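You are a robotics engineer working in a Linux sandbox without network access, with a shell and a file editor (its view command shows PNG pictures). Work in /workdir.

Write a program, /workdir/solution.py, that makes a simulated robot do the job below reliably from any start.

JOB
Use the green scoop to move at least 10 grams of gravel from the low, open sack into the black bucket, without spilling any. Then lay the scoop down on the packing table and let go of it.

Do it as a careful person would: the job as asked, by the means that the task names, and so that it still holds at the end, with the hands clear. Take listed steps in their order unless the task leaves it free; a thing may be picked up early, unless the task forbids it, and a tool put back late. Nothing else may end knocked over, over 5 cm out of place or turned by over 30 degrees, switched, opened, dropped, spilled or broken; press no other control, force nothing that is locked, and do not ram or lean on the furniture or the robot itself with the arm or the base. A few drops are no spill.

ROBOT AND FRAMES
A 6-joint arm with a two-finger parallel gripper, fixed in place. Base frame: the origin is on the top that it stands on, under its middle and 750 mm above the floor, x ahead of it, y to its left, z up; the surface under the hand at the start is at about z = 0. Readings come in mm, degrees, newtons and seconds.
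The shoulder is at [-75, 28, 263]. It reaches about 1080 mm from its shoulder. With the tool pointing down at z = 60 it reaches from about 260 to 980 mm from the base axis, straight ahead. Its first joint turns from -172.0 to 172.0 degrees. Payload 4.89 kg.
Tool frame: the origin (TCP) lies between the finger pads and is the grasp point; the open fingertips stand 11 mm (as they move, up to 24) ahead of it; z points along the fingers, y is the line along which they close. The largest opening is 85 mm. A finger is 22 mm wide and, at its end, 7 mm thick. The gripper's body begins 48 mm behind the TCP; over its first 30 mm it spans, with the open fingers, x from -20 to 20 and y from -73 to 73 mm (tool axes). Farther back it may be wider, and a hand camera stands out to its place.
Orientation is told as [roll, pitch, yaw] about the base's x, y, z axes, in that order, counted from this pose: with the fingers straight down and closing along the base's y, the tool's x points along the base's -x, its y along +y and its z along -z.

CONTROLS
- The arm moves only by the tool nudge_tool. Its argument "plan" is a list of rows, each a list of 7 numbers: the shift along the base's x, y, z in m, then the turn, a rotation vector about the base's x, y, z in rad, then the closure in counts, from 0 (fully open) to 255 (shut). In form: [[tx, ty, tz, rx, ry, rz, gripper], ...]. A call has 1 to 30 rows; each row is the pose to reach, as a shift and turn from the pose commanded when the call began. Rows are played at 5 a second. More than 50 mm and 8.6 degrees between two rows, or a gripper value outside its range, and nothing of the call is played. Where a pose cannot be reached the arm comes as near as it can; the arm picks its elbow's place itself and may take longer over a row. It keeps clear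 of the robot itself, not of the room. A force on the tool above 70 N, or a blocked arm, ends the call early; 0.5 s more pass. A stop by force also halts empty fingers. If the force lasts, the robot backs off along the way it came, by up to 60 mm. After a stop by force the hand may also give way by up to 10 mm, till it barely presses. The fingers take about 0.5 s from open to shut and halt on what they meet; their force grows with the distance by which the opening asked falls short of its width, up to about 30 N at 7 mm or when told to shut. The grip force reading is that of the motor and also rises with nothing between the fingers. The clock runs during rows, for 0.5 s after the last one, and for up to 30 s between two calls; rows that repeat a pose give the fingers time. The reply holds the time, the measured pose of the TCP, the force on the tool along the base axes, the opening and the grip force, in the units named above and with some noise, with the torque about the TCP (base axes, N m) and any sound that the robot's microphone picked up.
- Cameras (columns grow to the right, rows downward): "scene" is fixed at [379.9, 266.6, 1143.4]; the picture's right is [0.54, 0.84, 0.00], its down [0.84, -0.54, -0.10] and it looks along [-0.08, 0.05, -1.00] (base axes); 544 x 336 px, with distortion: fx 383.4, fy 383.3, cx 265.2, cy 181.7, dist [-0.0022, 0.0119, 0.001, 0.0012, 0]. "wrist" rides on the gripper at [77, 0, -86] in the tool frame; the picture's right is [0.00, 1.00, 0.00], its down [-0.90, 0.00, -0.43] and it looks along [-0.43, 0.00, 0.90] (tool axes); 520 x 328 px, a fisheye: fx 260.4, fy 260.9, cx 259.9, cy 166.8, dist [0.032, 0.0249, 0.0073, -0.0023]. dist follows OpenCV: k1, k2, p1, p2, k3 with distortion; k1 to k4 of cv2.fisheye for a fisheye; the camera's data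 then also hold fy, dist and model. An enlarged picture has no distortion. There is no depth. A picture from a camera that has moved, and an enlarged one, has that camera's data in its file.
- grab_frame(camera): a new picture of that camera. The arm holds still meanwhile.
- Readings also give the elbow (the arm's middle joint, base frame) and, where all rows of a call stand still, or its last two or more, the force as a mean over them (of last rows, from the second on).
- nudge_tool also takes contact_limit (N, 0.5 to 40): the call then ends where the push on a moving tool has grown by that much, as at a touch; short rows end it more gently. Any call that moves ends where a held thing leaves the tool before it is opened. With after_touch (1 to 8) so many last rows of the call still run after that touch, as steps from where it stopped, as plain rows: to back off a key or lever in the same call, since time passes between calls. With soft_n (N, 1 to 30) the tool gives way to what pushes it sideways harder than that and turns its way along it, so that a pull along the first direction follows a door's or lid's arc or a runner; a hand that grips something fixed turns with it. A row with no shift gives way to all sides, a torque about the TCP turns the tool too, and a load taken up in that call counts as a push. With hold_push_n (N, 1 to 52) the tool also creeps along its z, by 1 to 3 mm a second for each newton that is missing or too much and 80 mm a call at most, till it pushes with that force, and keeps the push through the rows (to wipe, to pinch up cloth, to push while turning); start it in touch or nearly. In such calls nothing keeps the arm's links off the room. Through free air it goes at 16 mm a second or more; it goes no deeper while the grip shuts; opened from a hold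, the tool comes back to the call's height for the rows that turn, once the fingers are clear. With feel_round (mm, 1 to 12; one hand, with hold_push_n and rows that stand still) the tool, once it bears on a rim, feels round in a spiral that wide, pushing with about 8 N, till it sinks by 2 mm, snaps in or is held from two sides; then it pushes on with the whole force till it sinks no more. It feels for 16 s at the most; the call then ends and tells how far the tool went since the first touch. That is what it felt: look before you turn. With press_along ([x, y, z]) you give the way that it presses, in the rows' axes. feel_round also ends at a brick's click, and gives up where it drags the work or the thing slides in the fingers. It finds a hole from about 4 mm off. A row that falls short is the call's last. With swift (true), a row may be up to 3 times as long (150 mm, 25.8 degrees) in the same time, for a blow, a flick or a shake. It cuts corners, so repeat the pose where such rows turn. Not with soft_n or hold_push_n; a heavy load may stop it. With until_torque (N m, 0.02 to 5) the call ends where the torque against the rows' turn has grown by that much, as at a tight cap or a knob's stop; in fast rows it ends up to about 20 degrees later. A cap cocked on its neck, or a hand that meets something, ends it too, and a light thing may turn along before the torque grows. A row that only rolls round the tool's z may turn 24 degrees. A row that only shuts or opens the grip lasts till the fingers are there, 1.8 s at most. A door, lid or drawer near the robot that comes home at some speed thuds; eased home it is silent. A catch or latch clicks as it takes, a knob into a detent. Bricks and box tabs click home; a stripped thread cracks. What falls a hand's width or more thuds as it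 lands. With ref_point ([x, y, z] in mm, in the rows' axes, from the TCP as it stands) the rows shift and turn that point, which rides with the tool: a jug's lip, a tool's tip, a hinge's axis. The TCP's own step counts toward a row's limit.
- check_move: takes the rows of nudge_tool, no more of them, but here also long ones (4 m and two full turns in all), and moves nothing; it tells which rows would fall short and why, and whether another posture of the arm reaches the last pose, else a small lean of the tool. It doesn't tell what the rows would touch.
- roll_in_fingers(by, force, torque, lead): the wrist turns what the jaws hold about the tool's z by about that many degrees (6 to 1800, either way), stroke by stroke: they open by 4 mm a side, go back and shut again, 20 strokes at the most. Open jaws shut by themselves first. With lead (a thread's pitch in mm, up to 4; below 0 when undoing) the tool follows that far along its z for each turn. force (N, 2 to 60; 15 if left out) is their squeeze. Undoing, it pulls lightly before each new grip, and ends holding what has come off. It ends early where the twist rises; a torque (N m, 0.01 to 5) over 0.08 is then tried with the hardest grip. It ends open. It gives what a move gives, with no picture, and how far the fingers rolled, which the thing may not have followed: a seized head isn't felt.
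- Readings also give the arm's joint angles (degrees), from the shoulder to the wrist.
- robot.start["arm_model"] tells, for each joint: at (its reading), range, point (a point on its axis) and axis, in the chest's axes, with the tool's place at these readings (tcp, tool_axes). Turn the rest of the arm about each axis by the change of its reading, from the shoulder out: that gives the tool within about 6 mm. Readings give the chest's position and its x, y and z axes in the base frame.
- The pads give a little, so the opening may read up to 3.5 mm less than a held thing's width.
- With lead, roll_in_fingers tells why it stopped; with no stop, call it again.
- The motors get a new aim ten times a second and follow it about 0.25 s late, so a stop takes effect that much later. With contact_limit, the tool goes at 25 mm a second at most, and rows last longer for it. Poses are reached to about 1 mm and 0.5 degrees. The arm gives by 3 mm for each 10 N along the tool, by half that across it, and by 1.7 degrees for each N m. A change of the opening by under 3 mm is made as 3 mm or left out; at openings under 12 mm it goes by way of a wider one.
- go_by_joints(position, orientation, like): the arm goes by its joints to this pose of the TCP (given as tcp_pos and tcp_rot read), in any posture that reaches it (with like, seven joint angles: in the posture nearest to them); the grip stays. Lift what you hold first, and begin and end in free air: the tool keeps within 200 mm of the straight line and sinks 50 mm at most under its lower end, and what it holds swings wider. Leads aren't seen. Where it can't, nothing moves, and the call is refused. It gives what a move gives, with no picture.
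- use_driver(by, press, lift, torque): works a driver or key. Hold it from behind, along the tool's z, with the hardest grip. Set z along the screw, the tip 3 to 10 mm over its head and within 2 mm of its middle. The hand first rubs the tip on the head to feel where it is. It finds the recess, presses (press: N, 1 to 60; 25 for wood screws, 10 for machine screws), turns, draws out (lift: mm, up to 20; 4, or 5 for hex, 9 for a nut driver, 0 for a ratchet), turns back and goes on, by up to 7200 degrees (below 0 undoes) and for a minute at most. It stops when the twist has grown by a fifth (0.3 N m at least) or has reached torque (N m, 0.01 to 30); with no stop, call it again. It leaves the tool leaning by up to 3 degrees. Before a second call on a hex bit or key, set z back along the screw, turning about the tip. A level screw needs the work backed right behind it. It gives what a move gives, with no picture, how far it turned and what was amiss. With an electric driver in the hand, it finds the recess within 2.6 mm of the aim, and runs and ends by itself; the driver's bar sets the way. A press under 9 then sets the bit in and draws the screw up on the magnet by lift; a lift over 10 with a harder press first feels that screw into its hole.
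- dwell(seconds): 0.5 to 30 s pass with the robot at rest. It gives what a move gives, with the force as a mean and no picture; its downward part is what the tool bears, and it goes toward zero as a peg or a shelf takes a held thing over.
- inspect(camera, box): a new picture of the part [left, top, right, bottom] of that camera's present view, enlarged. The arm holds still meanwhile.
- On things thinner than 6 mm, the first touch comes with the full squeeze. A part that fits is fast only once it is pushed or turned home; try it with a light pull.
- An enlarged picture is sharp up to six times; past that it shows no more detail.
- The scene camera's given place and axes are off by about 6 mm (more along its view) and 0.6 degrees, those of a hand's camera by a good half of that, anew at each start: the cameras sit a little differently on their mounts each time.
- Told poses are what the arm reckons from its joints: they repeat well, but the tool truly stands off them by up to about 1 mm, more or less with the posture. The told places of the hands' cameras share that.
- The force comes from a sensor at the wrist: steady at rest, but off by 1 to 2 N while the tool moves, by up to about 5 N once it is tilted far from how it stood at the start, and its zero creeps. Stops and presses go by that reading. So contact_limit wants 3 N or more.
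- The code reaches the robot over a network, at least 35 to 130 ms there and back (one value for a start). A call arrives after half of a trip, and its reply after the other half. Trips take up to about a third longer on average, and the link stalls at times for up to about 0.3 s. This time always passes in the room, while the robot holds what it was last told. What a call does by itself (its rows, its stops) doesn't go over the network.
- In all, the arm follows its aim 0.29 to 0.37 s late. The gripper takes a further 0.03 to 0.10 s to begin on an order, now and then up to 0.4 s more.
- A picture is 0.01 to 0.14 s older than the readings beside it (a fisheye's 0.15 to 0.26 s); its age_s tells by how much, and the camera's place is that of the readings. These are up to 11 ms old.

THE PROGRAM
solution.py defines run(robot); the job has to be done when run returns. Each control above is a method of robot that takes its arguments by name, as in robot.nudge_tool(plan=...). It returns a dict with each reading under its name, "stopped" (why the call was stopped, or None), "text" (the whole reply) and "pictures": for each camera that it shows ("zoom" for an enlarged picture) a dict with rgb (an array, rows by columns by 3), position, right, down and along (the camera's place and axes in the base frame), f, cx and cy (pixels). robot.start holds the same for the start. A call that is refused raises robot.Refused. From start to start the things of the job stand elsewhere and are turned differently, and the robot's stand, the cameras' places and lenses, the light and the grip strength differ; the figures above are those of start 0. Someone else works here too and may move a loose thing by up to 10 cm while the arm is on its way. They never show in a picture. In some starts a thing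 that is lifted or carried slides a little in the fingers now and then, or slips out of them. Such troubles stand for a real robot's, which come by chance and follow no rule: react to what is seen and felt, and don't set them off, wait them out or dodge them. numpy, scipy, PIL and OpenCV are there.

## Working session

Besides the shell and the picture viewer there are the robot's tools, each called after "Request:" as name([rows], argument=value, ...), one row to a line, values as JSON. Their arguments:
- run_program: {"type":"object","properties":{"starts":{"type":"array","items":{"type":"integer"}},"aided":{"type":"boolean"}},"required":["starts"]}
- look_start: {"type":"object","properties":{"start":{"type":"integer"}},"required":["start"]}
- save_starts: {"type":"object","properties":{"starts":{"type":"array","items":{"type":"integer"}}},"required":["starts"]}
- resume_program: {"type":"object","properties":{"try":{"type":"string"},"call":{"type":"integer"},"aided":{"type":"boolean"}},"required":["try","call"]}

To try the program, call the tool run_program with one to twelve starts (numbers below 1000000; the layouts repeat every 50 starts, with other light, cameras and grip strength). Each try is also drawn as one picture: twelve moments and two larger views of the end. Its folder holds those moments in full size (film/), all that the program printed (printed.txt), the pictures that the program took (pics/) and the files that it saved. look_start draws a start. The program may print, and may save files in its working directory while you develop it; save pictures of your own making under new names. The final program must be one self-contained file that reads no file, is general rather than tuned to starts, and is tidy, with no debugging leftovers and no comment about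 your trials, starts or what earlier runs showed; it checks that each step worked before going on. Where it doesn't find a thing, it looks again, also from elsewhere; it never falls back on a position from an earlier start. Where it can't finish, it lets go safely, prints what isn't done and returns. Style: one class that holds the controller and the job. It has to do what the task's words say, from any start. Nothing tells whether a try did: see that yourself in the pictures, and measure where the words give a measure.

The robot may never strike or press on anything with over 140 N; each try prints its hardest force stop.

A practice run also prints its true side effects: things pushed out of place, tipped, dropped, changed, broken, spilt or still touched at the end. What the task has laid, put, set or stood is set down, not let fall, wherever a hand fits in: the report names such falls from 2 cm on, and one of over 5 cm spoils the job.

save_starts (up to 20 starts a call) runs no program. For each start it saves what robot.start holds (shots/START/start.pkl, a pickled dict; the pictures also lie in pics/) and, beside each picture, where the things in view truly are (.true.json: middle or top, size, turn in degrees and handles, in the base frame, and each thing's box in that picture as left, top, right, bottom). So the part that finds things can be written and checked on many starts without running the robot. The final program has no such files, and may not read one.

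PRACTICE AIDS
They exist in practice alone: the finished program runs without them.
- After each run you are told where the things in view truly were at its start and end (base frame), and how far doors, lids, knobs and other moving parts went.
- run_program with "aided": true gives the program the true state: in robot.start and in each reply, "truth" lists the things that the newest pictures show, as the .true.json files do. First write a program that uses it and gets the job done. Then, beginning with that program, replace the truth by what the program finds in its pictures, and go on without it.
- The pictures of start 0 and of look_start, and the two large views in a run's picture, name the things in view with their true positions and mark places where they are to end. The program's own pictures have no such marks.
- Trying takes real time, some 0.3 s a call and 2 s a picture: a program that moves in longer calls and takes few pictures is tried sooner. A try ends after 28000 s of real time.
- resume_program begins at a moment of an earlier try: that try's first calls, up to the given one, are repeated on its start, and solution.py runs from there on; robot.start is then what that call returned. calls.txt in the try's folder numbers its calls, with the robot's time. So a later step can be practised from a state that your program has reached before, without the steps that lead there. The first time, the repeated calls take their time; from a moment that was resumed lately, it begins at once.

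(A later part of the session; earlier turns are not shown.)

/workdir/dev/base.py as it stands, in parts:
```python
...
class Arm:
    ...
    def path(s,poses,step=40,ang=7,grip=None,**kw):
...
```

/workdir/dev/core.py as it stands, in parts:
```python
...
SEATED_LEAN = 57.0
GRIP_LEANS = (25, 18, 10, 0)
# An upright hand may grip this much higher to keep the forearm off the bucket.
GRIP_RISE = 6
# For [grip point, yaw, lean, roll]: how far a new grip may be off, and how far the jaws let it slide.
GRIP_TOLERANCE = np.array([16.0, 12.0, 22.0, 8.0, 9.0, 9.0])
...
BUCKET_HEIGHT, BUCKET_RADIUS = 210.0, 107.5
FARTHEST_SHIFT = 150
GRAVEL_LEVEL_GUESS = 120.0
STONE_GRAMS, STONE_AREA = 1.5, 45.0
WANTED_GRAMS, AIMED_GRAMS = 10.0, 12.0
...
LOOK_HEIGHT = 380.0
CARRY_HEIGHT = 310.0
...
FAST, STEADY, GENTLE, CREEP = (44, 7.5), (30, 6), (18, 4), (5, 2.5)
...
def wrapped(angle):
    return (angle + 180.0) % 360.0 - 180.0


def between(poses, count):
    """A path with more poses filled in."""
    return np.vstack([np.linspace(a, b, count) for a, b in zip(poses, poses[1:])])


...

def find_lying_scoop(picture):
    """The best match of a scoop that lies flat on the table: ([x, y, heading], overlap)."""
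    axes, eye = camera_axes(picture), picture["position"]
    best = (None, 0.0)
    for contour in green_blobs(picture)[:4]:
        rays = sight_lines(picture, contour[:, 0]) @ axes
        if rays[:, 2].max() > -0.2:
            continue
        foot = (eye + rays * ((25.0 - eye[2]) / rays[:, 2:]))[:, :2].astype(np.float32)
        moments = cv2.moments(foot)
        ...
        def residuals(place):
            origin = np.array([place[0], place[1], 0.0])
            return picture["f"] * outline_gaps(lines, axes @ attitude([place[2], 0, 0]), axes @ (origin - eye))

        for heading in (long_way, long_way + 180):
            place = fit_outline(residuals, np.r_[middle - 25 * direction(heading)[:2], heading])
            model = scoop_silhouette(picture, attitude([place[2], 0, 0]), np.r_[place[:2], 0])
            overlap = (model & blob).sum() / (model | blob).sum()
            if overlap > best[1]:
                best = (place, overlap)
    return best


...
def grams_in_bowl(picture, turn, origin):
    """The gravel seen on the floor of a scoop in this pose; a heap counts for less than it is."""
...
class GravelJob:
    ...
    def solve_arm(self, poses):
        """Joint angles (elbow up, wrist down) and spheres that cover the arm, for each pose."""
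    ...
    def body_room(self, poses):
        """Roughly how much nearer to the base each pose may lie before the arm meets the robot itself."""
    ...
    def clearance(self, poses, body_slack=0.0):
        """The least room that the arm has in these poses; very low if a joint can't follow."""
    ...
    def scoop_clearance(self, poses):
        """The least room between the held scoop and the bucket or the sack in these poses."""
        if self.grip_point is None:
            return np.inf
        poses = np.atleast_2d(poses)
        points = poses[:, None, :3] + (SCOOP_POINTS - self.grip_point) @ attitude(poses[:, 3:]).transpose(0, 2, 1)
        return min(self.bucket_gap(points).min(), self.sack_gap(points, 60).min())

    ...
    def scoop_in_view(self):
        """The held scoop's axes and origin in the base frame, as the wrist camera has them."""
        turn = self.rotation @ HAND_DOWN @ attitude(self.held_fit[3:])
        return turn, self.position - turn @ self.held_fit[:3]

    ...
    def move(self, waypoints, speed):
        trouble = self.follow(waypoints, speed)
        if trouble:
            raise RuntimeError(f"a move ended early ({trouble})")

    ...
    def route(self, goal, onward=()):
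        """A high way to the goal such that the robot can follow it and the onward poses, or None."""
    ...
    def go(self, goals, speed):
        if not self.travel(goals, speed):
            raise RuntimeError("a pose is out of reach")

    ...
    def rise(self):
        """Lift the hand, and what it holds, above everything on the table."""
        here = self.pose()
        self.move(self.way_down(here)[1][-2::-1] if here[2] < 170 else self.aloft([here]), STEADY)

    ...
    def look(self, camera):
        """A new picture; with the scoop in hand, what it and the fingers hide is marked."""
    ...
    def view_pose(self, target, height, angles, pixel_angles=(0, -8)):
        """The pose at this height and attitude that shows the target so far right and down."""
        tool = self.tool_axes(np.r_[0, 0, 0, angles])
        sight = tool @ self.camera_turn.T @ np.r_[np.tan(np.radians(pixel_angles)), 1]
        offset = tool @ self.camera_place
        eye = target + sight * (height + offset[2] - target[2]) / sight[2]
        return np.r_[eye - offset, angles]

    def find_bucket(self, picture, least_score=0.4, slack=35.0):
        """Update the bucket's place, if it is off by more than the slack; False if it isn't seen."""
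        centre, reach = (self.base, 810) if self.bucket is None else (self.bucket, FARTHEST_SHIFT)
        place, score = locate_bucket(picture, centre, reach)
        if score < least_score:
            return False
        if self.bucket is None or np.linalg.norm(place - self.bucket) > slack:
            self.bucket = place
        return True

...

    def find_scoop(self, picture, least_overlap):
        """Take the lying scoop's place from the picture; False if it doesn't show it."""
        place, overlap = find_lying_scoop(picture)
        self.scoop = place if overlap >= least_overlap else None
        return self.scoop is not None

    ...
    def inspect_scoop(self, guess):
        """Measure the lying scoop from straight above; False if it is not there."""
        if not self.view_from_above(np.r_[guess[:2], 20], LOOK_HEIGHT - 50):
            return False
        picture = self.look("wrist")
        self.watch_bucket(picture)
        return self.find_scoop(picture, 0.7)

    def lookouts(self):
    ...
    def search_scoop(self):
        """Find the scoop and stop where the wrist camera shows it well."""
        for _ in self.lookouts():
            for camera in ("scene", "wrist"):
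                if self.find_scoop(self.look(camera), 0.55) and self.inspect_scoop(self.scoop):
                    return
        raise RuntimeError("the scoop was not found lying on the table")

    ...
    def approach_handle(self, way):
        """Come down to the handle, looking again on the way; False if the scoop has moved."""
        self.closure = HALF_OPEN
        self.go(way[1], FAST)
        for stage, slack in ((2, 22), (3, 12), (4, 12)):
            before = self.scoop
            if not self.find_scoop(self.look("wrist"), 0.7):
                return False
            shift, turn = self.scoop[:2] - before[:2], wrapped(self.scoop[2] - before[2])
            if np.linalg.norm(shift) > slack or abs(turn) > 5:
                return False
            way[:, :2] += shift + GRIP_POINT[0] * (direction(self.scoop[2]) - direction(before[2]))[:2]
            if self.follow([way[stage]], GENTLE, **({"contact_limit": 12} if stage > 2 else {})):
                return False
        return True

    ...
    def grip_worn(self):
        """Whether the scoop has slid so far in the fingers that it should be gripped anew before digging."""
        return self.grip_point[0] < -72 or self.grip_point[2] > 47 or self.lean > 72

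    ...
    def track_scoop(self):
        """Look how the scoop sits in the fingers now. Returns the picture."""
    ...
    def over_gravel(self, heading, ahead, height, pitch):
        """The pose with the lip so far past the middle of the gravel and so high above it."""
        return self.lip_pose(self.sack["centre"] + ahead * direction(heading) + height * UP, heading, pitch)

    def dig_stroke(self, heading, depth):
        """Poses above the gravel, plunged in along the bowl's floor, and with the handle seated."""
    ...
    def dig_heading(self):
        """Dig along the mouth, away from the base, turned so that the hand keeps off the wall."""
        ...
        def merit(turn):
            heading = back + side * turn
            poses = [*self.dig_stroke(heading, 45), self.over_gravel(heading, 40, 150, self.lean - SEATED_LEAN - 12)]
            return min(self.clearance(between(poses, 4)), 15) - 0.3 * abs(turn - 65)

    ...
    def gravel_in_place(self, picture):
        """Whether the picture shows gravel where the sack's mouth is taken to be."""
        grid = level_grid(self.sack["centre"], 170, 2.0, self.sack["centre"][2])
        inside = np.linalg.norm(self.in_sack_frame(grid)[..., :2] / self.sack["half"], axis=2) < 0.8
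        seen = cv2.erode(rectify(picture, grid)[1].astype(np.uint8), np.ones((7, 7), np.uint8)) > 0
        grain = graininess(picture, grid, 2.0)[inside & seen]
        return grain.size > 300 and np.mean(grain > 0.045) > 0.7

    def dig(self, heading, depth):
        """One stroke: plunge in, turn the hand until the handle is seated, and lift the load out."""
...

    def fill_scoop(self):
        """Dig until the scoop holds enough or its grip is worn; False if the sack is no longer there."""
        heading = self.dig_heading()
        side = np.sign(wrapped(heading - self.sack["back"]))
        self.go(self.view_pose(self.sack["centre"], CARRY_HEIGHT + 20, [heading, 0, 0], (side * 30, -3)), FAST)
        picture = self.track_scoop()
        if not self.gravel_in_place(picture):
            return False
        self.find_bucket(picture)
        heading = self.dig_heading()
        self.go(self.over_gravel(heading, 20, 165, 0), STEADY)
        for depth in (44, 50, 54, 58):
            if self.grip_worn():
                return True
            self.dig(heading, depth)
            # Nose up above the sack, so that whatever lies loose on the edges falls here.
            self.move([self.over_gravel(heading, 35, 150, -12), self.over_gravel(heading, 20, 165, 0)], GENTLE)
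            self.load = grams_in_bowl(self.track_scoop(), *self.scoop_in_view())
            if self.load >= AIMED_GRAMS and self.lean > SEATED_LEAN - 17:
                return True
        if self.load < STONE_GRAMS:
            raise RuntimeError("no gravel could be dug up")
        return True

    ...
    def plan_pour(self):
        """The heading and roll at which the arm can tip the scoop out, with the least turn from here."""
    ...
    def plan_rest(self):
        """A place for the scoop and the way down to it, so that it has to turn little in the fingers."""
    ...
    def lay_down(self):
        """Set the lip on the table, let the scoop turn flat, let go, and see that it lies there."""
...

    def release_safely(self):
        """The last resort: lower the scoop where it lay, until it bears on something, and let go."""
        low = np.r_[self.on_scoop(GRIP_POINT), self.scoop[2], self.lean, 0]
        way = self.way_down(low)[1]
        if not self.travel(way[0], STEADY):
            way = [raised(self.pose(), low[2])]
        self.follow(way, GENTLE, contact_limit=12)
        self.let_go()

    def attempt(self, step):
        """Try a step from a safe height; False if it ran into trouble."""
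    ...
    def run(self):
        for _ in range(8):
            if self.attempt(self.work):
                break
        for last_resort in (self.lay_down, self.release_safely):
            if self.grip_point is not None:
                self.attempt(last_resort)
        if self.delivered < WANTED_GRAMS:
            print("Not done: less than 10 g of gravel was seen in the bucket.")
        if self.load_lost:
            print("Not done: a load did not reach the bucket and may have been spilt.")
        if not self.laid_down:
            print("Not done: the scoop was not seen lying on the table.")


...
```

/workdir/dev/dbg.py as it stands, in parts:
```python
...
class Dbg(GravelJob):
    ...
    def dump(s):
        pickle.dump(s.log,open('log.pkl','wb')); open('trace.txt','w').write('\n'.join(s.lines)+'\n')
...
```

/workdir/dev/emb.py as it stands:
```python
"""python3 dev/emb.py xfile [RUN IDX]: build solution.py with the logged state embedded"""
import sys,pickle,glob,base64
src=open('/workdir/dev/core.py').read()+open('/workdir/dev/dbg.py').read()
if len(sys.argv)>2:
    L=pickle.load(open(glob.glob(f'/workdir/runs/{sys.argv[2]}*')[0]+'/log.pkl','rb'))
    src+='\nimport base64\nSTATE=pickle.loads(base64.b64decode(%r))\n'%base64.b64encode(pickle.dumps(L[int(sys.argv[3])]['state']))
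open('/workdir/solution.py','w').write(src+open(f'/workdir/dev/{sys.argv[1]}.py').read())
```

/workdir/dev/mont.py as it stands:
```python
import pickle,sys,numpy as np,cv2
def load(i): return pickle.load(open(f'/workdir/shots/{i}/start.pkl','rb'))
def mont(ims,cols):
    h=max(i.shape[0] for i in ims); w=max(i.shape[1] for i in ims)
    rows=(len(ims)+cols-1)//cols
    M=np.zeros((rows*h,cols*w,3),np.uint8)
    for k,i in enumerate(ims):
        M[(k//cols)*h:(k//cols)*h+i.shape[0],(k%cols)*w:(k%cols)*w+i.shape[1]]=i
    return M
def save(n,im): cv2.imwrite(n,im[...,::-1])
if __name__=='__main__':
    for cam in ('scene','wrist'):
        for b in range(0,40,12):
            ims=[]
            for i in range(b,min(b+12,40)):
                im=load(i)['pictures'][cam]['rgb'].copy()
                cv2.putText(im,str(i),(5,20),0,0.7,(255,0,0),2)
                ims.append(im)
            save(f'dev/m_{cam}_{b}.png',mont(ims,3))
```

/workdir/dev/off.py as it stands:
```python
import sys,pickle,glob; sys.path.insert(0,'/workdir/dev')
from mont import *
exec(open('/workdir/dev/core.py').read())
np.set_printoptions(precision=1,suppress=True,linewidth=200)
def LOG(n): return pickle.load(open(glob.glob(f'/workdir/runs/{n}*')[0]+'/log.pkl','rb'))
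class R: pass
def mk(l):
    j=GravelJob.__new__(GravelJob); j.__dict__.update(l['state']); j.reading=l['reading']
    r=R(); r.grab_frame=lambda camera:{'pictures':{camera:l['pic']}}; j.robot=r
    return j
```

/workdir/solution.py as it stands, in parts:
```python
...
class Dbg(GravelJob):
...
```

View /workdir/dev/a.png

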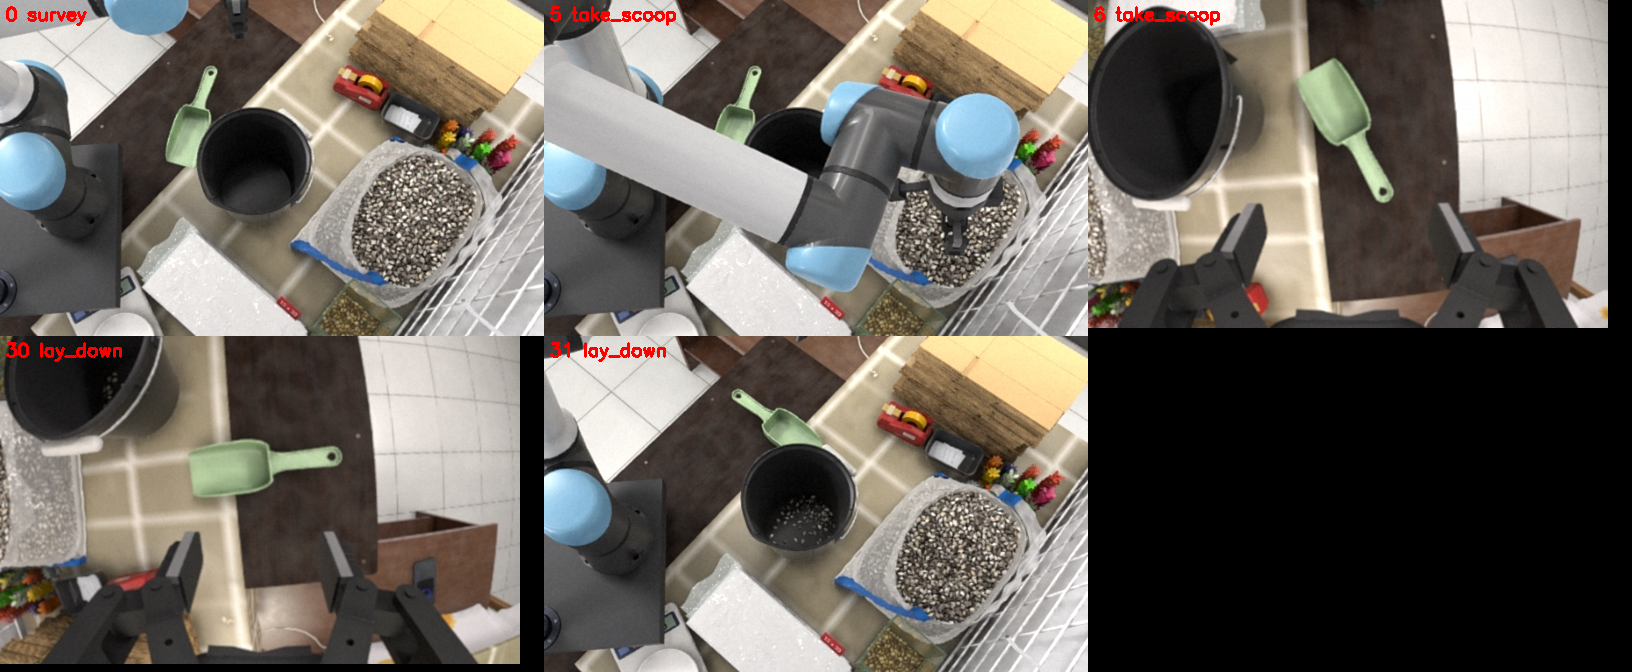

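```bash
cd /workdir; cp dev/core.py dev/core_v5.py; python3 - <<'EOF'
p='/workdir/dev/core.py'; s=open(p).read()
def rep(a,b):
    global s
    assert s.count(a)==1,(s.count(a),a); s=s.replace(a,b)
rep('''def find_lying_scoop(picture):
    """The best match of a scoop that lies flat on the table: ([x, y, heading], overlap)."""''',
'''def find_lying_scoop(picture, centre, reach):
    """The best match of a scoop that lies flat within reach of a point: ([x, y, heading], overlap)."""''')
rep('''            if overlap > best[1]:
''','''            if overlap > best[1] and np.linalg.norm(place[:2] - centre[:2]) < reach:
''')
rep('''    def find_scoop(self, picture, least_overlap):
        """Take the lying scoop's place from the picture; False if it doesn't show it."""
        place, overlap = find_lying_scoop(picture)
''','''    def find_scoop(self, picture, guess=None):
        """Take the lying scoop's place from the picture, near the guess if there is one; False if it isn't seen."""
        centre, reach, least_overlap = (self.base, WORK_RADIUS, 0.55) if guess is None else (guess, 220, 0.7)
        place, overlap = find_lying_scoop(picture, centre, reach)
''')
rep("        return self.find_scoop(picture, 0.7)\n","        return self.find_scoop(picture, guess)\n")
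rep("self.find_scoop(self.look(camera), 0.55)","self.find_scoop(self.look(camera))")
rep('self.find_scoop(self.look("wrist"), 0.7)','self.find_scoop(self.look("wrist"), before)')
rep("(self.base, 810) if self.bucket is None","(self.base, WORK_RADIUS) if self.bucket is None")
rep("FARTHEST_SHIFT = 150\n","WORK_RADIUS, FARTHEST_SHIFT = 810, 150\n")
open(p,'w').write(s)
EOF
cat > dev/t42.py <<'EOF'
exec(open('/workdir/dev/off.py').read())
import os
S={}
for run in sorted(glob.glob('/workdir/runs/02[0-9]_*')):
    if not os.path.exists(run+'/log.pkl'): continue
    n=int(run.split('start')[1])%50
    if n in S: continue
    L=pickle.load(open(run+'/log.pkl','rb'))
    ls=[l for l in L if l['tag']=='fill_scoop' and l['state']['sack'] is not None]
    if ls: S[n]={'state':ls[0]['state'],'reading':ls[0]['reading'],'pic':None}
pickle.dump(S,open('/workdir/dev/layouts.pkl','wb'))
print(sorted(S))
for n in sorted(S):
    j=mk(S[n]); row=[]
    for lean,gx in ((0,-46),(25,-46),(45,-50),(57,-50),(64,-59),(72,-70)):
        j.lean=lean; j.grip_point=np.array([gx,0,36.]); h=j.dig_heading(); side=np.sign(wrapped(h-j.sack['back']))
        old=j.view_pose(j.sack['centre'],330,[h,0,0],(side*30,-3))
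        pitch=max(lean-25,0); new=j.view_pose(j.sack['centre'],330+2*pitch,[h,pitch,0],(side*30,-3))
        up=[j.over_gravel(h,35,150,-12),j.over_gravel(h,20,165,0)]
        row.append('%4.0f %4.0f %4.0f %4.0f %4.0f'%(j.clearance(old),j.clearance(new),j.scoop_clearance(new),j.clearance(between(j.dig_stroke(h,50),4)),j.clearance(up)))
    print('%2d'%n,j.sack['centre'][:2].round(),'|'.join(row))
EOF
python3 dev/t42.py
```

```text
[0, 2, 3, 4, 5, 6, 7, 8, 9, 10, 11, 12, 13, 14, 15, 16, 17, 18, 19, 20, 21, 22, 23, 24, 25, 26, 27, 28, 29, 30, 31, 32, 33, 34, 35, 36, 37, 38, 39]
 0 [577. 458.]  106  106  152    6   48| 134  134  123   20   59| 103  130  136   32   62|  26  116  130   32   62|-1000  110  123   38   65|-1000  103  116   45   70
 2 [576. 505.]   98   98  142    1   48| 123  123  118   20   59| 102  157  132   32   62|  64  148  126   32   48|-1000  142  119   38   50|-1000  135  111   45   46
 3 [580. 462.]  117  117  143    5   34| 119  119  118   14   43| 102  125  141   21   49|  28  121  135   32   31|-1000  114  128   38   31|-1000  107  120   45   39
 4 [582. 415.]  115  115  150    6   48| 124  124  118   20   59| 102  114  139   32   62|-1000   97  133   32   56|-1000   87  126   38   48|-236   77  119   45 -1000
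 5 [582. 461.]  111  111  144    5   34| 121  121  118   14   43| 102  129  139   21   49|  31  125  133   32   27|-1000  119  126   38   27|-1000  112  119   45   39
 6 [583. 409.]  138  138  135    4   20| 111  111  118    5   27| 102  107  144   21   49|-1000   94  138   32   31|-251   85  131   38   15|-237   75  123   45 -1000
 7 [586. 461.]  115  115  136    6   48| 110  110  118   20   59| 102  135  134   32   62|  29  118  133   32   62|-1000  111  126   38   65|-243  104  118   45 -1000
 8 [577. 461.]  118  118  135    5   34| 114  114  118   14   43| 102  131  130   32   62|  31  117  124   32   43|-1000  110  117   38   37|-285  103  109   45   48
 9 [584. 459.]  115  115  141    5   34| 119  119  118   14   43| 102  136  135   32   62|  33  123  129   32   36|-1000  116  122   38   32|-324  109  114   45   45
10 [582. 459.]  110  110  149    6   48| 117  117  118   14   43| 102  131  139   32   62|  26  117  133   32   38|-1000  110  126   38   35|-290  103  119   45   43
11 [582. 405.]  134  134  134    4   20| 111  111  118    5   27| 102  110  136   21   49|-1000   94  130   32   35|-248   85  123   38   15|-248   75  115   45 -1000
12 [578. 460.]  113  113  141    5   34| 119  119  118   14   43| 102  125  135   21   49|  30  121  129   32   33|-1000  114  122   38   30|-1000  107  114   45   43
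13 [583. 414.]  136  136  137    4   20| 113  113  118    5   27| 102  110  141   21   49|-1000   97  135   32   30|-1000   88  128   38   13|-239   78  120   45 -1000
14 [579. 455.]  120  120  137    5   34| 115  115  118   14   43| 102  128  135   32   62|  25  113  129   32   42|-1000  106  122   38   36|-271   99  114   45   46
15 [582. 463.]  116  116  144    5   34| 121  121  118   14   43| 102  130  138   21   49|  33  124  132   32   33|-1000  117  125   38   31|-328  110  117   45   43
16 [575. 457.]  117  117  140    5   34| 118  118  118   14   43| 102  120  136   21   49|  22  112  130   32   34|-1000  106  123   38   29|-318   98  116   45   43
17 [576. 454.]  117  117  137    5   34| 116  116  118   14   43| 102  127  133   32   62|  25  113  127   32   40|-1000  106  120   38   34|-302   99  112   45   46
18 [588. 461.]  112  112  150    6   48| 117  117  118   14   43| 102  134  142   32   62|  27  120  136   32   36|-1000  113  129   38   36|-281  106  122   45   42
19 [586. 460.]  109  109  149    6   48| 116  116  118   14   43| 102  136  139   32   62|  30  122  133   32   38|-1000  115  126   38   37|-294  108  119   45   43
20 [581. 409.]  136  136  133    4   20| 110  110  118    5   27| 102  110  136   21   49|-1000   94  130   32   38|-236   85  123   38   18|-237   75  116   45 -1000
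21 [580. 455.]  115  115  141    5   34| 119  119  118   14   43| 102  127  130   21   49|  31  118  124   32   37|-1000  111  117   38   30|-313  104  109   45   49
22 [589. 454.]  119  119  142    5   34| 119  119  118   14   43| 102  131  141   21   49|  28  122  135   32   32|-1000  115  128   38   30|-301  108  120   45   39
23 [583. 511.]   98   98  148    1   48| 126  126  118   20   59| 102  159  132   32   62|  73  156  126   32   62|-1000  150  119   38   65|-1000  143  111   45   70
24 [578. 413.]  137  137  133    4   20| 110  110  118    5   27| 102  107  136   21   49|-1000   92  130   32   40|-232   82  123   38   21|-228   72  115   45 -1000
25 [582. 506.]  103  103  142    5   48| 122  122  118   20   59| 102  157  133   32   62|  64  149  127   32   51|-1000  142  120   38   54|-1000  135  113   45   48
26 [587. 511.]  101  101  156    1   48| 131  131  120   20   59| 102  162  141   32   62|  67  156  135   32   62|-1000  150  128   38   65|-1000  143  120   45   70
27 [579. 509.]   95   95  145   -2   48| 123  123  118   20   59| 102  158  130   32   62|  73  155  124   32   62|-1000  149  117   38   65|-1000  143  109   45   61
28 [585. 460.]  102  102  149    6   48| 128  128  118   20   59| 102  141  133   32   62|  39  128  127   32   57|-1000  122  120   38   59|-1000  115  112   45   66
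29 [583. 458.]  108  108  154    6   48| 129  129  119   20   59| 102  134  138   32   62|  29  120  132   32   61|-1000  113  125   38   63|-285  106  117   45   70
30 [579. 411.]  133  133  134    4   20| 111  111  118    5   27| 102  106  138   21   49|-1000   94  132   32   33|-1000   85  125   38   16|-262   75  117   45 -1000
31 [586. 512.]   95   95  151   -2   48| 120  120  118   14   43| 103  163  136   32   62|  76  161  130   32   39|-1000  155  123   38   44|-1000  149  115   45   43
32 [579. 413.]  136  136  133    4   20| 110  110  118    5   27| 102  106  136   21   49|-1000   93  130   32   37|-1000   84  123   38   18|-241   74  116   45 -1000
33 [580. 456.]  119  119  140    5   34| 117  117  118   14   43| 102  128  139   32   62|  22  115  133   32   36|-1000  108  126   38   33|-308  100  119   45   41
34 [580. 408.]  133  133  133    4   20| 111  111  118    5   27| 102  111  133   21   49|-1000   96  127   32   39|-1000   86  120   38   19|-242   76  112   45 -1000
35 [579. 509.]   97   97  147    0   48| 127  127  118   20   59| 102  161  133   32   62|  70  154  127   32   45|-1000  147  120   38   49|-1000  141  112   45   47
36 [584. 509.]   99   99  152    0   48| 119  119  118   14   43| 102  162  141   32   62|  67  156  135   32   39|-1000  150  128   38   46|-1000  143  120   45   40
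37 [737. -86.]  125  125  143    6   48| 110  110  118   14   43| 102  155  145   32   62|-1000  176  139   32   48|-198  189  132   38   40|-213  204  125   45 -1000
38 [580. 458.]  119  119  139    5   34| 117  117  118   14   43| 102  131  135   32   62|  28  116  129   32   39|-1000  109  122   38   33|-281  102  114   45   45
39 [581. 506.]   99   99  149    1   48| 118  118  118   14   43| 102  161  138   32   62|  63  151  132   32   41|-1000  144  125   38   46|-1000  138  117   45   43
```

```bash
cd /workdir; python3 - <<'EOF'
import glob,re,os
for run in sorted(glob.glob('runs/02[0-9]_*')):
    if not os.path.exists(run+'/trace.txt'): continue
    seq=[];last=None
    for t in open(run+'/trace.txt'):
        m=re.match(r'track (\d+) (\w+) \[\s*(\S+)\s+\S+\s+([\d.]+)\s*\] (\S+)',t)
        if m:
            v=(round(float(m[3])),round(float(m[4])),round(float(m[5])))
            if last is None or abs(v[0]-last[0])>3 or abs(v[2]-last[2])>6: seq.append(f'{m[2][:4]}{v[0]}/{v[1]}/{v[2]}'); last=v
        if 'scoop has left' in t and t.startswith('Runtime') and (not seq or seq[-1]!='LOST'): seq.append('LOST'); last=None
    print(run[5:].replace('_start',':'),' '.join(seq))
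EOF
```

```text
020:15 take-57/38/32 LOST take-47/29/50
020:16 take-46/34/0 dig-41/26/44 dig-43/29/34 dig-42/25/44
020:19 take-46/34/0 dig-47/29/47
020:20 take-46/34/25 dig-47/33/52
020:22 take-50/39/13 fill-55/39/15 dig-62/30/51
020:38 take-46/34/0 dig-45/26/45 dig-46/29/36 dig-45/20/44
021:18 take-65/37/53
021:23 take-46/34/18 dig-46/31/50 dig-41/34/51
021:24 take-49/35/27 fill-56/35/33 dig-57/30/51 LOST take-45/34/58 LOST take-46/34/25
021:25 take-46/34/25 dig-44/32/52
021:26 LOST take-46/34/25 dig-48/33/50 fill-53/36/54 pour-57/37/58
021:27 take-46/34/25 dig-42/30/51
021:28 take-47/37/27 fill-53/34/39 dig-52/31/53 fill-57/34/56
021:29 take-46/34/0 dig-44/29/44
022:30 take-46/34/25 dig-46/31/50
022:31 take-46/34/25 dig-47/33/50
022:32 take-46/34/25 dig-44/38/58
022:33 take-56/28/53 fill-60/33/54 pour-56/33/54
022:34 take-46/35/34 fill-51/33/38 dig-49/33/49 pour-54/37/58
022:35 take-46/34/10 dig-42/30/46
022:36 take-45/38/22 dig-47/36/57
022:39 take-46/34/25 dig-45/30/50
023:115 take-46/34/25 dig-47/34/48
023:124 take-46/34/25 dig-44/30/51
023:54 take-46/34/0 dig-46/26/45 dig-47/29/34 fill-46/26/45 dig-46/29/38 dig-46/27/45
023:65 take-46/34/25 fill-52/36/28 dig-48/38/55
023:74 take-47/34/42 fill-61/32/54
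023:76 take-46/34/10 dig-44/30/47
024:1001 take-47/43/11 LOST
024:1002 take-46/34/0 dig-38/27/46 dig-40/29/38 dig-39/27/45
024:1003 take-46/34/25 dig-46/31/50
024:1005 take-46/34/25 dig-48/33/49
024:1006 take-46/34/25 dig-48/32/48
024:1007 take-46/34/0 dig-48/30/45
024:1009 LOST take-46/34/25 LOST take-47/34/3 dig-47/33/50
024:1010 LOST take-48/37/20 fill-54/35/25 dig-58/36/30 dig-57/29/51 pour-55/35/58
024:1011 take-46/34/25 dig-44/31/49
024:1012 take-46/34/0 dig-41/27/46 dig-41/25/38 dig-46/24/40 fill-50/26/43 hove-57/27/48 LOST take-50/38/18
024:1014 take-46/34/25 dig-45/30/50
024:1017 take-46/34/0 dig-40/25/46
026:18 take-46/40/0 dig-54/32/49 pour-58/34/50
027:1007 hove-48/29/46
028:1000 take-46/34/25 dig-44/30/50
028:1006 take-46/34/25 dig-48/29/49
028:1008 take-44/30/46 fill-49/32/53
028:1013 take-46/34/25 dig-47/32/46
028:1017 take-46/40/0 dig-43/29/50
028:1021 take-46/34/25 dig-42/28/52
028:1037 take-46/34/25 fill-52/40/26 dig-54/32/49
029:1004 take-59/38/64
029:1015 take-46/34/25 dig-45/32/48
029:1016 take-46/34/0 dig-47/26/46 dig-48/30/36 dig-47/30/46
029:1018 take-56/35/64 LOST
029:1019 take-49/37/20 fill-53/38/22 dig-56/32/51
029:1020 take-46/34/25 dig-45/30/50
029:1022 take-46/40/0 dig-46/28/51 dig-47/32/44 fill-48/31/51
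029:1023 take-46/34/18 dig-40/35/58
029:1024 
029:1025 take-46/34/25 dig-44/29/51
029:1026 take-46/34/10 dig-44/30/47
029:1027 take-46/34/25 dig-45/32/49
```

```bash
cd /workdir; cat > dev/t43.py <<'EOF'
exec(open('/workdir/dev/off.py').read())
S=pickle.load(open('/workdir/dev/layouts.pkl','rb'))
for n in (4,6,11,20,37,7,0,18,23):
    j=mk(S[n])
    for lean,gx in ((64,-59),(68,-65),(72,-70),(80,-80),(86,-88)):
        j.lean=25; j.grip_point=np.array([-46,0,34.]); h=j.dig_heading()
        j.lean=lean; j.grip_point=np.array([gx,0,36.])
        print(n,lean,round(wrapped(h-j.sack['back'])),[round(j.clearance(j.over_gravel(h,35,150,p))) for p in (-12,-6,0,6,12,18)],j.solve_arm(j.over_gravel(h,35,150,-12))[0][0],j.body_room(j.over_gravel(h,35,150,-12)))
print(j.joint_range)
EOF
python3 dev/t43.py
```

```text
4 64 65 [48, 65, 64, 62, 60, 56] [-11.9  26.6 142.  208.4  18.3 131.2] [112.]
4 68 65 [-1000, 62, 67, 65, 62, 59] [-13.5  32.2 141.5 219.4  14.4 136.6] [115.4]
4 72 65 [-1000, 57, 69, 67, 64, 61] [-14.7  38.6 139.2 234.5  11.  147.2] [112.]
4 80 65 [-1000, -1000, -1000, 71, 68, 65] [ -16.6   48.5  126.1  -80.2    7.6 -164.8] [92.3]
4 86 65 [-1000, -1000, -1000, -1000, 72, 68] [ -17.5   48.5  118.8  -51.    10.2 -128.7] [110.3]
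6 64 75 [-1000, 35, 34, 32, 29, 26] [-13.7  18.5 135.3 155.9  14.   92.1] [158.7]
6 68 75 [-1000, 37, 36, 34, 31, 28] [-15.1  19.3 135.9 150.6  10.   85.3] [154.7]
6 72 75 [-1000, -1000, 38, 36, 33, 30] [-16.1  18.9 135.5 137.5   6.3  72.9] [157.2]
6 80 75 [-1000, -1000, -1000, 39, 37, 34] [-17.7  28.5 112.4  20.4   3.9 -30.4] [224.]
6 86 75 [-1000, -1000, -1000, -1000, 39, 36] [-18.5  39.3 107.   -6.1   9.  -62.1] [185.9]
11 64 75 [-1000, 35, 34, 32, 29, 26] [-14.3  16.8 136.2 155.9  14.   92.9] [152.5]
11 68 75 [-1000, 37, 36, 34, 31, 28] [-15.7  17.7 136.8 150.9  10.   86.3] [148.1]
11 72 75 [-1000, -1000, 38, 36, 33, 30] [-16.7  17.3 136.6 138.3   6.2  74.3] [149.9]
11 80 75 [-1000, -1000, -1000, 39, 37, 34] [-18.3  27.2 113.2  19.    3.8 -31.3] [218.]
11 86 75 [-1000, -1000, -1000, -1000, 39, 36] [-19.1  38.  108.2  -6.8   9.  -62.7] [182.8]
20 64 75 [-1000, 35, 34, 32, 29, 26] [-13.9  16.8 135.4 153.7  14.   91.5] [158.]
20 68 75 [-1000, 37, 36, 34, 31, 28] [-15.2  17.6 136.  148.1  10.   84.4] [154.2]
20 72 75 [-1000, -1000, 38, 36, 33, 30] [-16.2  17.1 135.5 134.2   6.3  71.5] [157.5]
20 80 75 [-1000, -1000, -1000, 39, 37, 34] [-17.8  27.1 112.8  20.7   4.1 -29.2] [222.6]
20 86 75 [-1000, -1000, -1000, -1000, 39, 36] [-18.6  38.  107.5  -5.9   9.1 -61.1] [185.7]
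37 64 70 [52, 52, 51, 49, 46, 42] [-56.8  25.  135.5 182.8  15.2 113. ] [157.2]
37 68 70 [-1000, 54, 53, 52, 49, 45] [-58.2  28.7 136.  188.8  11.  114.5] [154.]
37 72 70 [-1000, -1000, 55, 53, 51, 47] [-59.2  33.8 135.5 199.4   6.9 120.2] [157.6]
37 80 70 [-1000, -1000, -1000, 57, 54, 51] [ -60.8   49.1  109.5  -64.8    2.8 -133.4] [135.1]
37 86 70 [-1000, -1000, -1000, -1000, 57, 54] [-61.6  46.8 106.  -34.7   8.1 -97.6] [155.]
7 64 65 [65, 65, 64, 62, 60, 56] [ -5.1  30.6 135.9 214.7  21.3 140.3] [153.8]
7 68 65 [68, 68, 67, 65, 62, 59] [ -6.5  35.5 134.9 225.9  17.8 146.7] [139.]
7 72 65 [-1000, 70, 69, 67, 64, 61] [ -7.6  40.8 132.4 239.4  15.  156.8] [125.1]
7 80 65 [-1000, -1000, 73, 71, 68, 65] [  -9.3   49.2  123.1  -88.2   12.2 -170.7] [108.]
7 86 65 [-1000, -1000, -1000, 74, 72, 68] [ -10.2   51.6  116.5  -65.8   13.7 -144.8] [115.7]
0 64 65 [65, 65, 64, 62, 60, 56] [ -5.   30.1 138.7 221.1  23.3 144.6] [132.6]
0 68 65 [68, 68, 67, 65, 62, 59] [ -6.5  35.1 137.8 232.3  19.9 150.9] [117.9]
0 72 65 [70, 70, 69, 67, 64, 61] [ -7.6  40.3 135.5 245.1  17.2 160.2] [105.5]
0 80 65 [-1000, -1000, 73, 71, 68, 65] [  -9.4   48.3  127.5  -86.2   14.5 -172.2] [92.7]
0 86 65 [-1000, -1000, -1000, 74, 72, 68] [ -10.4   51.   121.7  -66.1   15.6 -149.7] [99.5]
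18 64 70 [49, 52, 51, 49, 46, 42] [ -6.1  29.6 134.2 202.9  18.2 130.6] [166.9]
18 68 70 [-1000, 54, 53, 52, 49, 45] [ -7.4  34.4 133.5 213.6  14.4 136.6] [166.3]
18 72 70 [-1000, 56, 55, 53, 51, 47] [ -8.4  40.3 131.  228.4  11.1 147.6] [148.]
18 80 70 [-1000, -1000, -1000, 57, 54, 51] [ -10.1   50.3  117.7  -87.4    8.  -165.6] [121.4]
18 86 70 [-1000, -1000, -1000, -1000, 57, 54] [ -10.9   51.4  110.1  -59.    10.6 -131. ] [132.7]
23 64 65 [65, 65, 64, 62, 60, 56] [  3.2  32.5 132.5 225.6  29.5 153.9] [141.2]
23 68 65 [68, 68, 67, 65, 62, 59] [  1.9  36.7 131.6 235.7  26.8 159.5] [128.1]
23 72 65 [70, 70, 69, 67, 64, 61] [  0.8  40.9 129.9 246.2  24.6 166.8] [117.8]
23 80 65 [-1000, 74, 73, 71, 68, 65] [  -0.8   48.   124.4  267.7   22.4 -175.1] [108.2]
23 86 65 [-1000, -1000, 76, 74, 72, 68] [  -1.6   51.7  120.   -77.3   22.9 -160.6] [109.]
[[-170.  170.]
 [ -95.  112.]
 [   2.  164.]
 [ -66.  273.]
 [-170.  170.]
 [-175.  175.]]
```

```bash
cd /workdir; python3 - <<'EOF'
p='/workdir/dev/core.py'; s=open(p).read()
def rep(a,b):
    global s
    assert s.count(a)==1,(s.count(a),a); s=s.replace(a,b)
rep('''GRIP_LEANS = (25, 18, 10, 0)
''','''GRIP_LEANS = (25, 18, 10, 0)
# Over the sack, a hand that leans back farther than this would line up the wrist's joints.
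MOST_HAND_LEAN = 69.0
''')
rep("self.grip_point[2] > 47 or self.lean > 72","self.grip_point[2] > 47 or self.lean > MOST_HAND_LEAN - 3")
rep("self.over_gravel(heading, 40, 150, self.lean - SEATED_LEAN - 12)]","self.over_gravel(heading, 40, 150, self.lean - MOST_HAND_LEAN)]")
rep('''    def fill_scoop(self):
        """Dig until the scoop holds enough or its grip is worn; False if the sack is no longer there."""
        heading = self.dig_heading()
        side = np.sign(wrapped(heading - self.sack["back"]))
        self.go(self.view_pose(self.sack["centre"], CARRY_HEIGHT + 20, [heading, 0, 0], (side * 30, -3)), FAST)
        picture = self.track_scoop()
        if not self.gravel_in_place(picture):
            return False
        self.find_bucket(picture)
        heading = self.dig_heading()
''','''    def sight_sack(self):
        """Look at the sack past the side of the empty scoop; False if it is no longer there."""
        heading = self.dig_heading()
        side = np.sign(wrapped(heading - self.sack["back"]))
        self.go([self.view_pose(self.sack["centre"], CARRY_HEIGHT + 20 + 2 * pitch, [heading, pitch, 0], (side * 30, -3))
                 for pitch in max(self.lean - 25, 0) + np.array([0, 15, 30])], FAST)
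        picture = self.track_scoop()
        self.find_bucket(picture)
        return self.gravel_in_place(picture)

    def measure_load(self):
        self.load = grams_in_bowl(self.track_scoop(), *self.scoop_in_view())

    def fill_scoop(self):
        """Dig until the scoop holds enough or its grip is worn; False if the sack is no longer there."""
        if not self.sight_sack():
            return False
        if self.grip_worn():
            return True
        heading = self.dig_heading()
''')
rep('''        for depth in (44, 50, 54, 58):
            if self.grip_worn():
                return True
            self.dig(heading, depth)
            # Nose up above the sack, so that whatever lies loose on the edges falls here.
            self.move([self.over_gravel(heading, 35, 150, -12), self.over_gravel(heading, 20, 165, 0)], GENTLE)
            self.load = grams_in_bowl(self.track_scoop(), *self.scoop_in_view())
            if self.load >= AIMED_GRAMS and self.lean > SEATED_LEAN - 17:
                return True
''','''        for depth in (44, 50, 54, 58):
            self.dig(heading, depth)
            # Nose up above the sack, so that whatever lies loose on the edges falls here.
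            nose_up = max(self.lean - MOST_HAND_LEAN, -12)
            self.move([self.over_gravel(heading, 35, 150, nose_up),
                       self.over_gravel(heading, 20, 165, max(nose_up, 0))], GENTLE)
            self.measure_load()
            if self.grip_worn() or (self.load >= AIMED_GRAMS and self.lean > SEATED_LEAN - 17):
                return True
''')
rep('''    def release_safely(self):''','''    def start_afresh(self):
        """After trouble, have the scoop looked for and gripped anew, unless it carries a load."""
        if self.grip_point is None:
            self.scoop = None
            return
        self.measure_load()
        if self.load < STONE_GRAMS:
            self.lay_down()

    def release_safely(self):''')
rep('''            if self.attempt(self.work):
                break
''','''            if self.attempt(self.work):
                break
            self.attempt(self.start_afresh)
''')
open(p,'w').write(s)
EOF
awk 'length>120{print FILENAME": "FNR": "length}' dev/core.py; cat dev/t39.py; cat dev/x9.py
```

```text
dev/core.py: 986: 121
from t17 import *
rng=np.random.default_rng(1); bad=[]; n=0; need=0
for s in range(40):
    j=job(s); s0=j.scoop.copy()
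    for k in range(10):
        a=rng.uniform(0,360); j.scoop=s0+np.r_[rng.uniform(40,100)*direction(np.float64(a))[:2],rng.uniform(-20,20)]
        pts=SCOOP_POINTS@attitude([j.scoop[2],0,0]).T+np.r_[j.scoop[:2],0]
        if j.bucket_gap(pts).min()<8 or j.sack_gap(pts,50).min()<5 or pts[:,0].min()<-120: continue
        n+=1
        if j.plan_grip() is None:
            need+=1; p0=j.scoop.copy(); moves=[]
            j.go=lambda *a:None; j.set_fingers=lambda *a:None; j.follow=lambda w,*a,**k:moves.append(np.array(w))
            try: j.slide_into_open()
            except RuntimeError as e: bad.append(f'{s} {p0.round()} {e}'); continue
            a,b=moves[0][-1],moves[1][-1]; j.scoop=p0+np.r_[(b-a)[:2],0]
            c=j.clearance(between([a,b],8))
            if j.plan_grip() is None or c<-2: bad.append(f'{s} {p0.round()} -> {j.scoop.round()} grip {j.plan_grip() is not None} drag clr {c:.0f}')
print(n,need,len(bad)); print('\n'.join(bad))
def run(robot):
    j=Dbg.restore(robot,STATE)
    j.bucket=j.bucket+[65,-60,0]
    try: j.run()
    finally: j.dump(); print('\n'.join(l[:70] for l in j.lines if l.startswith(('DONE','bucket'))),j.delivered)
```

```bash
cd /workdir; python3 - <<'EOF'
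p='/workdir/dev/core.py'; s=open(p).read()
a='''        side = np.sign(wrapped(heading - self.sack["back"]))
        self.go([self.view_pose(self.sack["centre"], CARRY_HEIGHT + 20 + 2 * pitch, [heading, pitch, 0], (side * 30, -3))
'''
b='''        across = 30 * np.sign(wrapped(heading - self.sack["back"]))
        self.go([self.view_pose(self.sack["centre"], CARRY_HEIGHT + 20 + 2 * pitch, [heading, pitch, 0], (across, -3))
'''
assert s.count(a)==1; open(p,'w').write(s.replace(a,b))
import pickle,numpy as np
S=pickle.load(open('/workdir/dev/layouts.pkl','rb')); keep={}
for n,l in sorted(S.items()):
    st=l['state']; key=np.r_[st['sack']['centre'][:2],st['bucket'][:2]]
    if all(np.abs(key-k).max()>16 for k,_ in keep.values()): keep[n]=(key,st)
print(len(keep),[(n,k.round().tolist()) for n,(k,_) in keep.items()])
D={n:(st['sack']['centre'].tolist(),float(st['sack']['back']),st['sack']['half'].tolist(),st['bucket'].tolist(),st['scoop'].tolist()) for n,(k,st) in keep.items()}
open('/workdir/dev/x10.py','w').write('LAY=%r\n'%D+'''
def run(robot):
    j=Dbg(robot); j.rise(); bad=0; n_=0
    for n,(c,back,half,b,sc) in LAY.items():
        j.sack=dict(centre=np.array(c),back=np.float64(back),half=np.array(half)); j.bucket=np.array(b); j.scoop=np.array(sc)
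        for lean,gx in ((44,-42),(58,-57),(66,-62),(76,-76)):
            j.lean=lean; j.grip_point=np.array([gx,0,35.]); out=[]; n_+=1
            h=j.dig_heading(); across=30*np.sign(wrapped(h-back)); pitch=max(lean-25,0)
            nose=max(lean-MOST_HAND_LEAN,-12); up=[j.over_gravel(h,35,150,nose),j.over_gravel(h,20,165,max(nose,0))]
            if lean<70:
                if not j.route(j.view_pose(j.sack['centre'],330+2*pitch,[h,pitch,0],(across,-3))): out.append('view')
                if not j.route(j.over_gravel(h,20,165,0),[*j.dig_stroke(h,58),j.over_gravel(h,50,-50,34),j.over_gravel(h,45,55,18),*up]): out.append('dig')
            elif not j.route(j.over_gravel(h,45,55,18),up): out.append('up')
            try:
                ph,roll=j.plan_pour(); bottom=np.r_[j.bucket[:2],8.]
                if not any(j.route(j.view_pose(bottom,LOOK_HEIGHT,[ph+sw,lean-25,r],(r,-5))) for sw in (0,30,-30) for r in (35,-35)): out.append('check')
            except RuntimeError: out.append('pour')
            try: j.plan_rest()
            except RuntimeError: out.append('rest')
            if out: bad+=1; print(n,lean,out)
    print('cases',n_,'bad',bad); j.dump()
''')
EOF
awk 'length>120{print FILENAME": "FNR": "length}' dev/core.py; python3 dev/emb.py x10; python3 -m py_compile solution.py && echo ok
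```

```text
10 [(0, [577.0, 458.0, 210.0, 348.0]), (2, [576.0, 505.0, 307.0, 360.0]), (3, [580.0, 462.0, 301.0, 309.0]), (4, [582.0, 415.0, 268.0, 288.0]), (6, [583.0, 409.0, 304.0, 258.0]), (7, [586.0, 461.0, 268.0, 360.0]), (23, [583.0, 511.0, 265.0, 378.0]), (26, [587.0, 511.0, 247.0, 381.0]), (28, [585.0, 460.0, 271.0, 330.0]), (37, [737.0, -86.0, 438.0, 24.0])]
ok
```

Request:
run_program(starts=[1004], aided=true)

```text
start 1004: the program ran to its end; ended at 31 s after 296 calls; force stops 0; side effects: none; picture: runs/030_start1004/film.png
truly, at the start (base frame, mm): plastic scoop middle [27.0, 443.0, 21.0], turned 68.0 degrees; open gravel sack middle [566.0, 413.0, 68.0], turned -90.0 degrees; bucket middle [267.0, 291.0, 105.0], turned 171.0 degrees; packing table top top [294.0, -68.0, 0.0], turned -90.0 degrees; bucket handle middle [284.0, 395.0, 184.0], turned to 93.0 degrees (shut 93.0, open -93.0); right near flap middle [320.0, 736.0, 200.0], turned to 0.1 degrees (shut 90.0, open 0.0); right lower flap middle [366.0, 737.0, 197.0], turned to 0.0 degrees (shut 90.0, open 0.0); twisted tape scrap middle [165.0, 718.0, 3.0], turned -112.0 degrees; box near wall middle [319.0, 808.0, 200.0], turned to -0.0 degrees (shut 0.0, open 90.0); tape roll middle [337.0, 644.0, 46.0], turned to -0.0 degrees (shut 0.0, open 360.0); tape dispenser middle [319.0, 641.0, 27.0], turned -79.0 degrees
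truly, at the end (base frame, mm): plastic scoop middle [27.0, 443.0, 21.0], turned 68.0 degrees; open gravel sack middle [566.0, 413.0, 68.0], turned -90.0 degrees; bucket middle [267.0, 291.0, 105.0], turned 171.0 degrees; packing table top top [294.0, -68.0, 0.0], turned -90.0 degrees; bucket handle middle [284.0, 395.0, 184.0], turned to 93.0 degrees (shut 93.0, open -93.0); right near flap middle [320.0, 736.0, 200.0], turned to 0.1 degrees (shut 90.0, open 0.0); right lower flap middle [366.0, 737.0, 197.0], turned to 0.0 degrees (shut 90.0, open 0.0); twisted tape scrap middle [165.0, 718.0, 3.0], turned -112.0 degrees; box near wall middle [319.0, 808.0, 200.0], turned to -0.0 degrees (shut 0.0, open 90.0); tape roll middle [337.0, 644.0, 46.0], turned to -0.0 degrees (shut 0.0, open 360.0); tape dispenser middle [319.0, 641.0, 27.0], turned -79.0 degrees
truly, parts that move: bucket handle turns from 93 (shut) to -93 (open) degrees: 93 at the start, 93 to 93 on the way, 93 at the end; right near flap turns from 90 (shut) to 0 (open) degrees: 0.1 at the start, 0.1 to 0.1 on the way, 0.1 at the end; right lower flap turns from 90 (shut) to 0 (open) degrees: 0 at the start, 0 to 0 on the way, 0 at the end; box near wall turns from 0 (shut) to 90 (open) degrees: -0 at the start, -0 to -0 on the way, -0 at the end; tape roll turns from 0 (shut) to 360 (open) degrees: -0 at the start, -0 to -0 on the way, -0 at the end
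0 44 ['rest']
cases 40 bad 1
```

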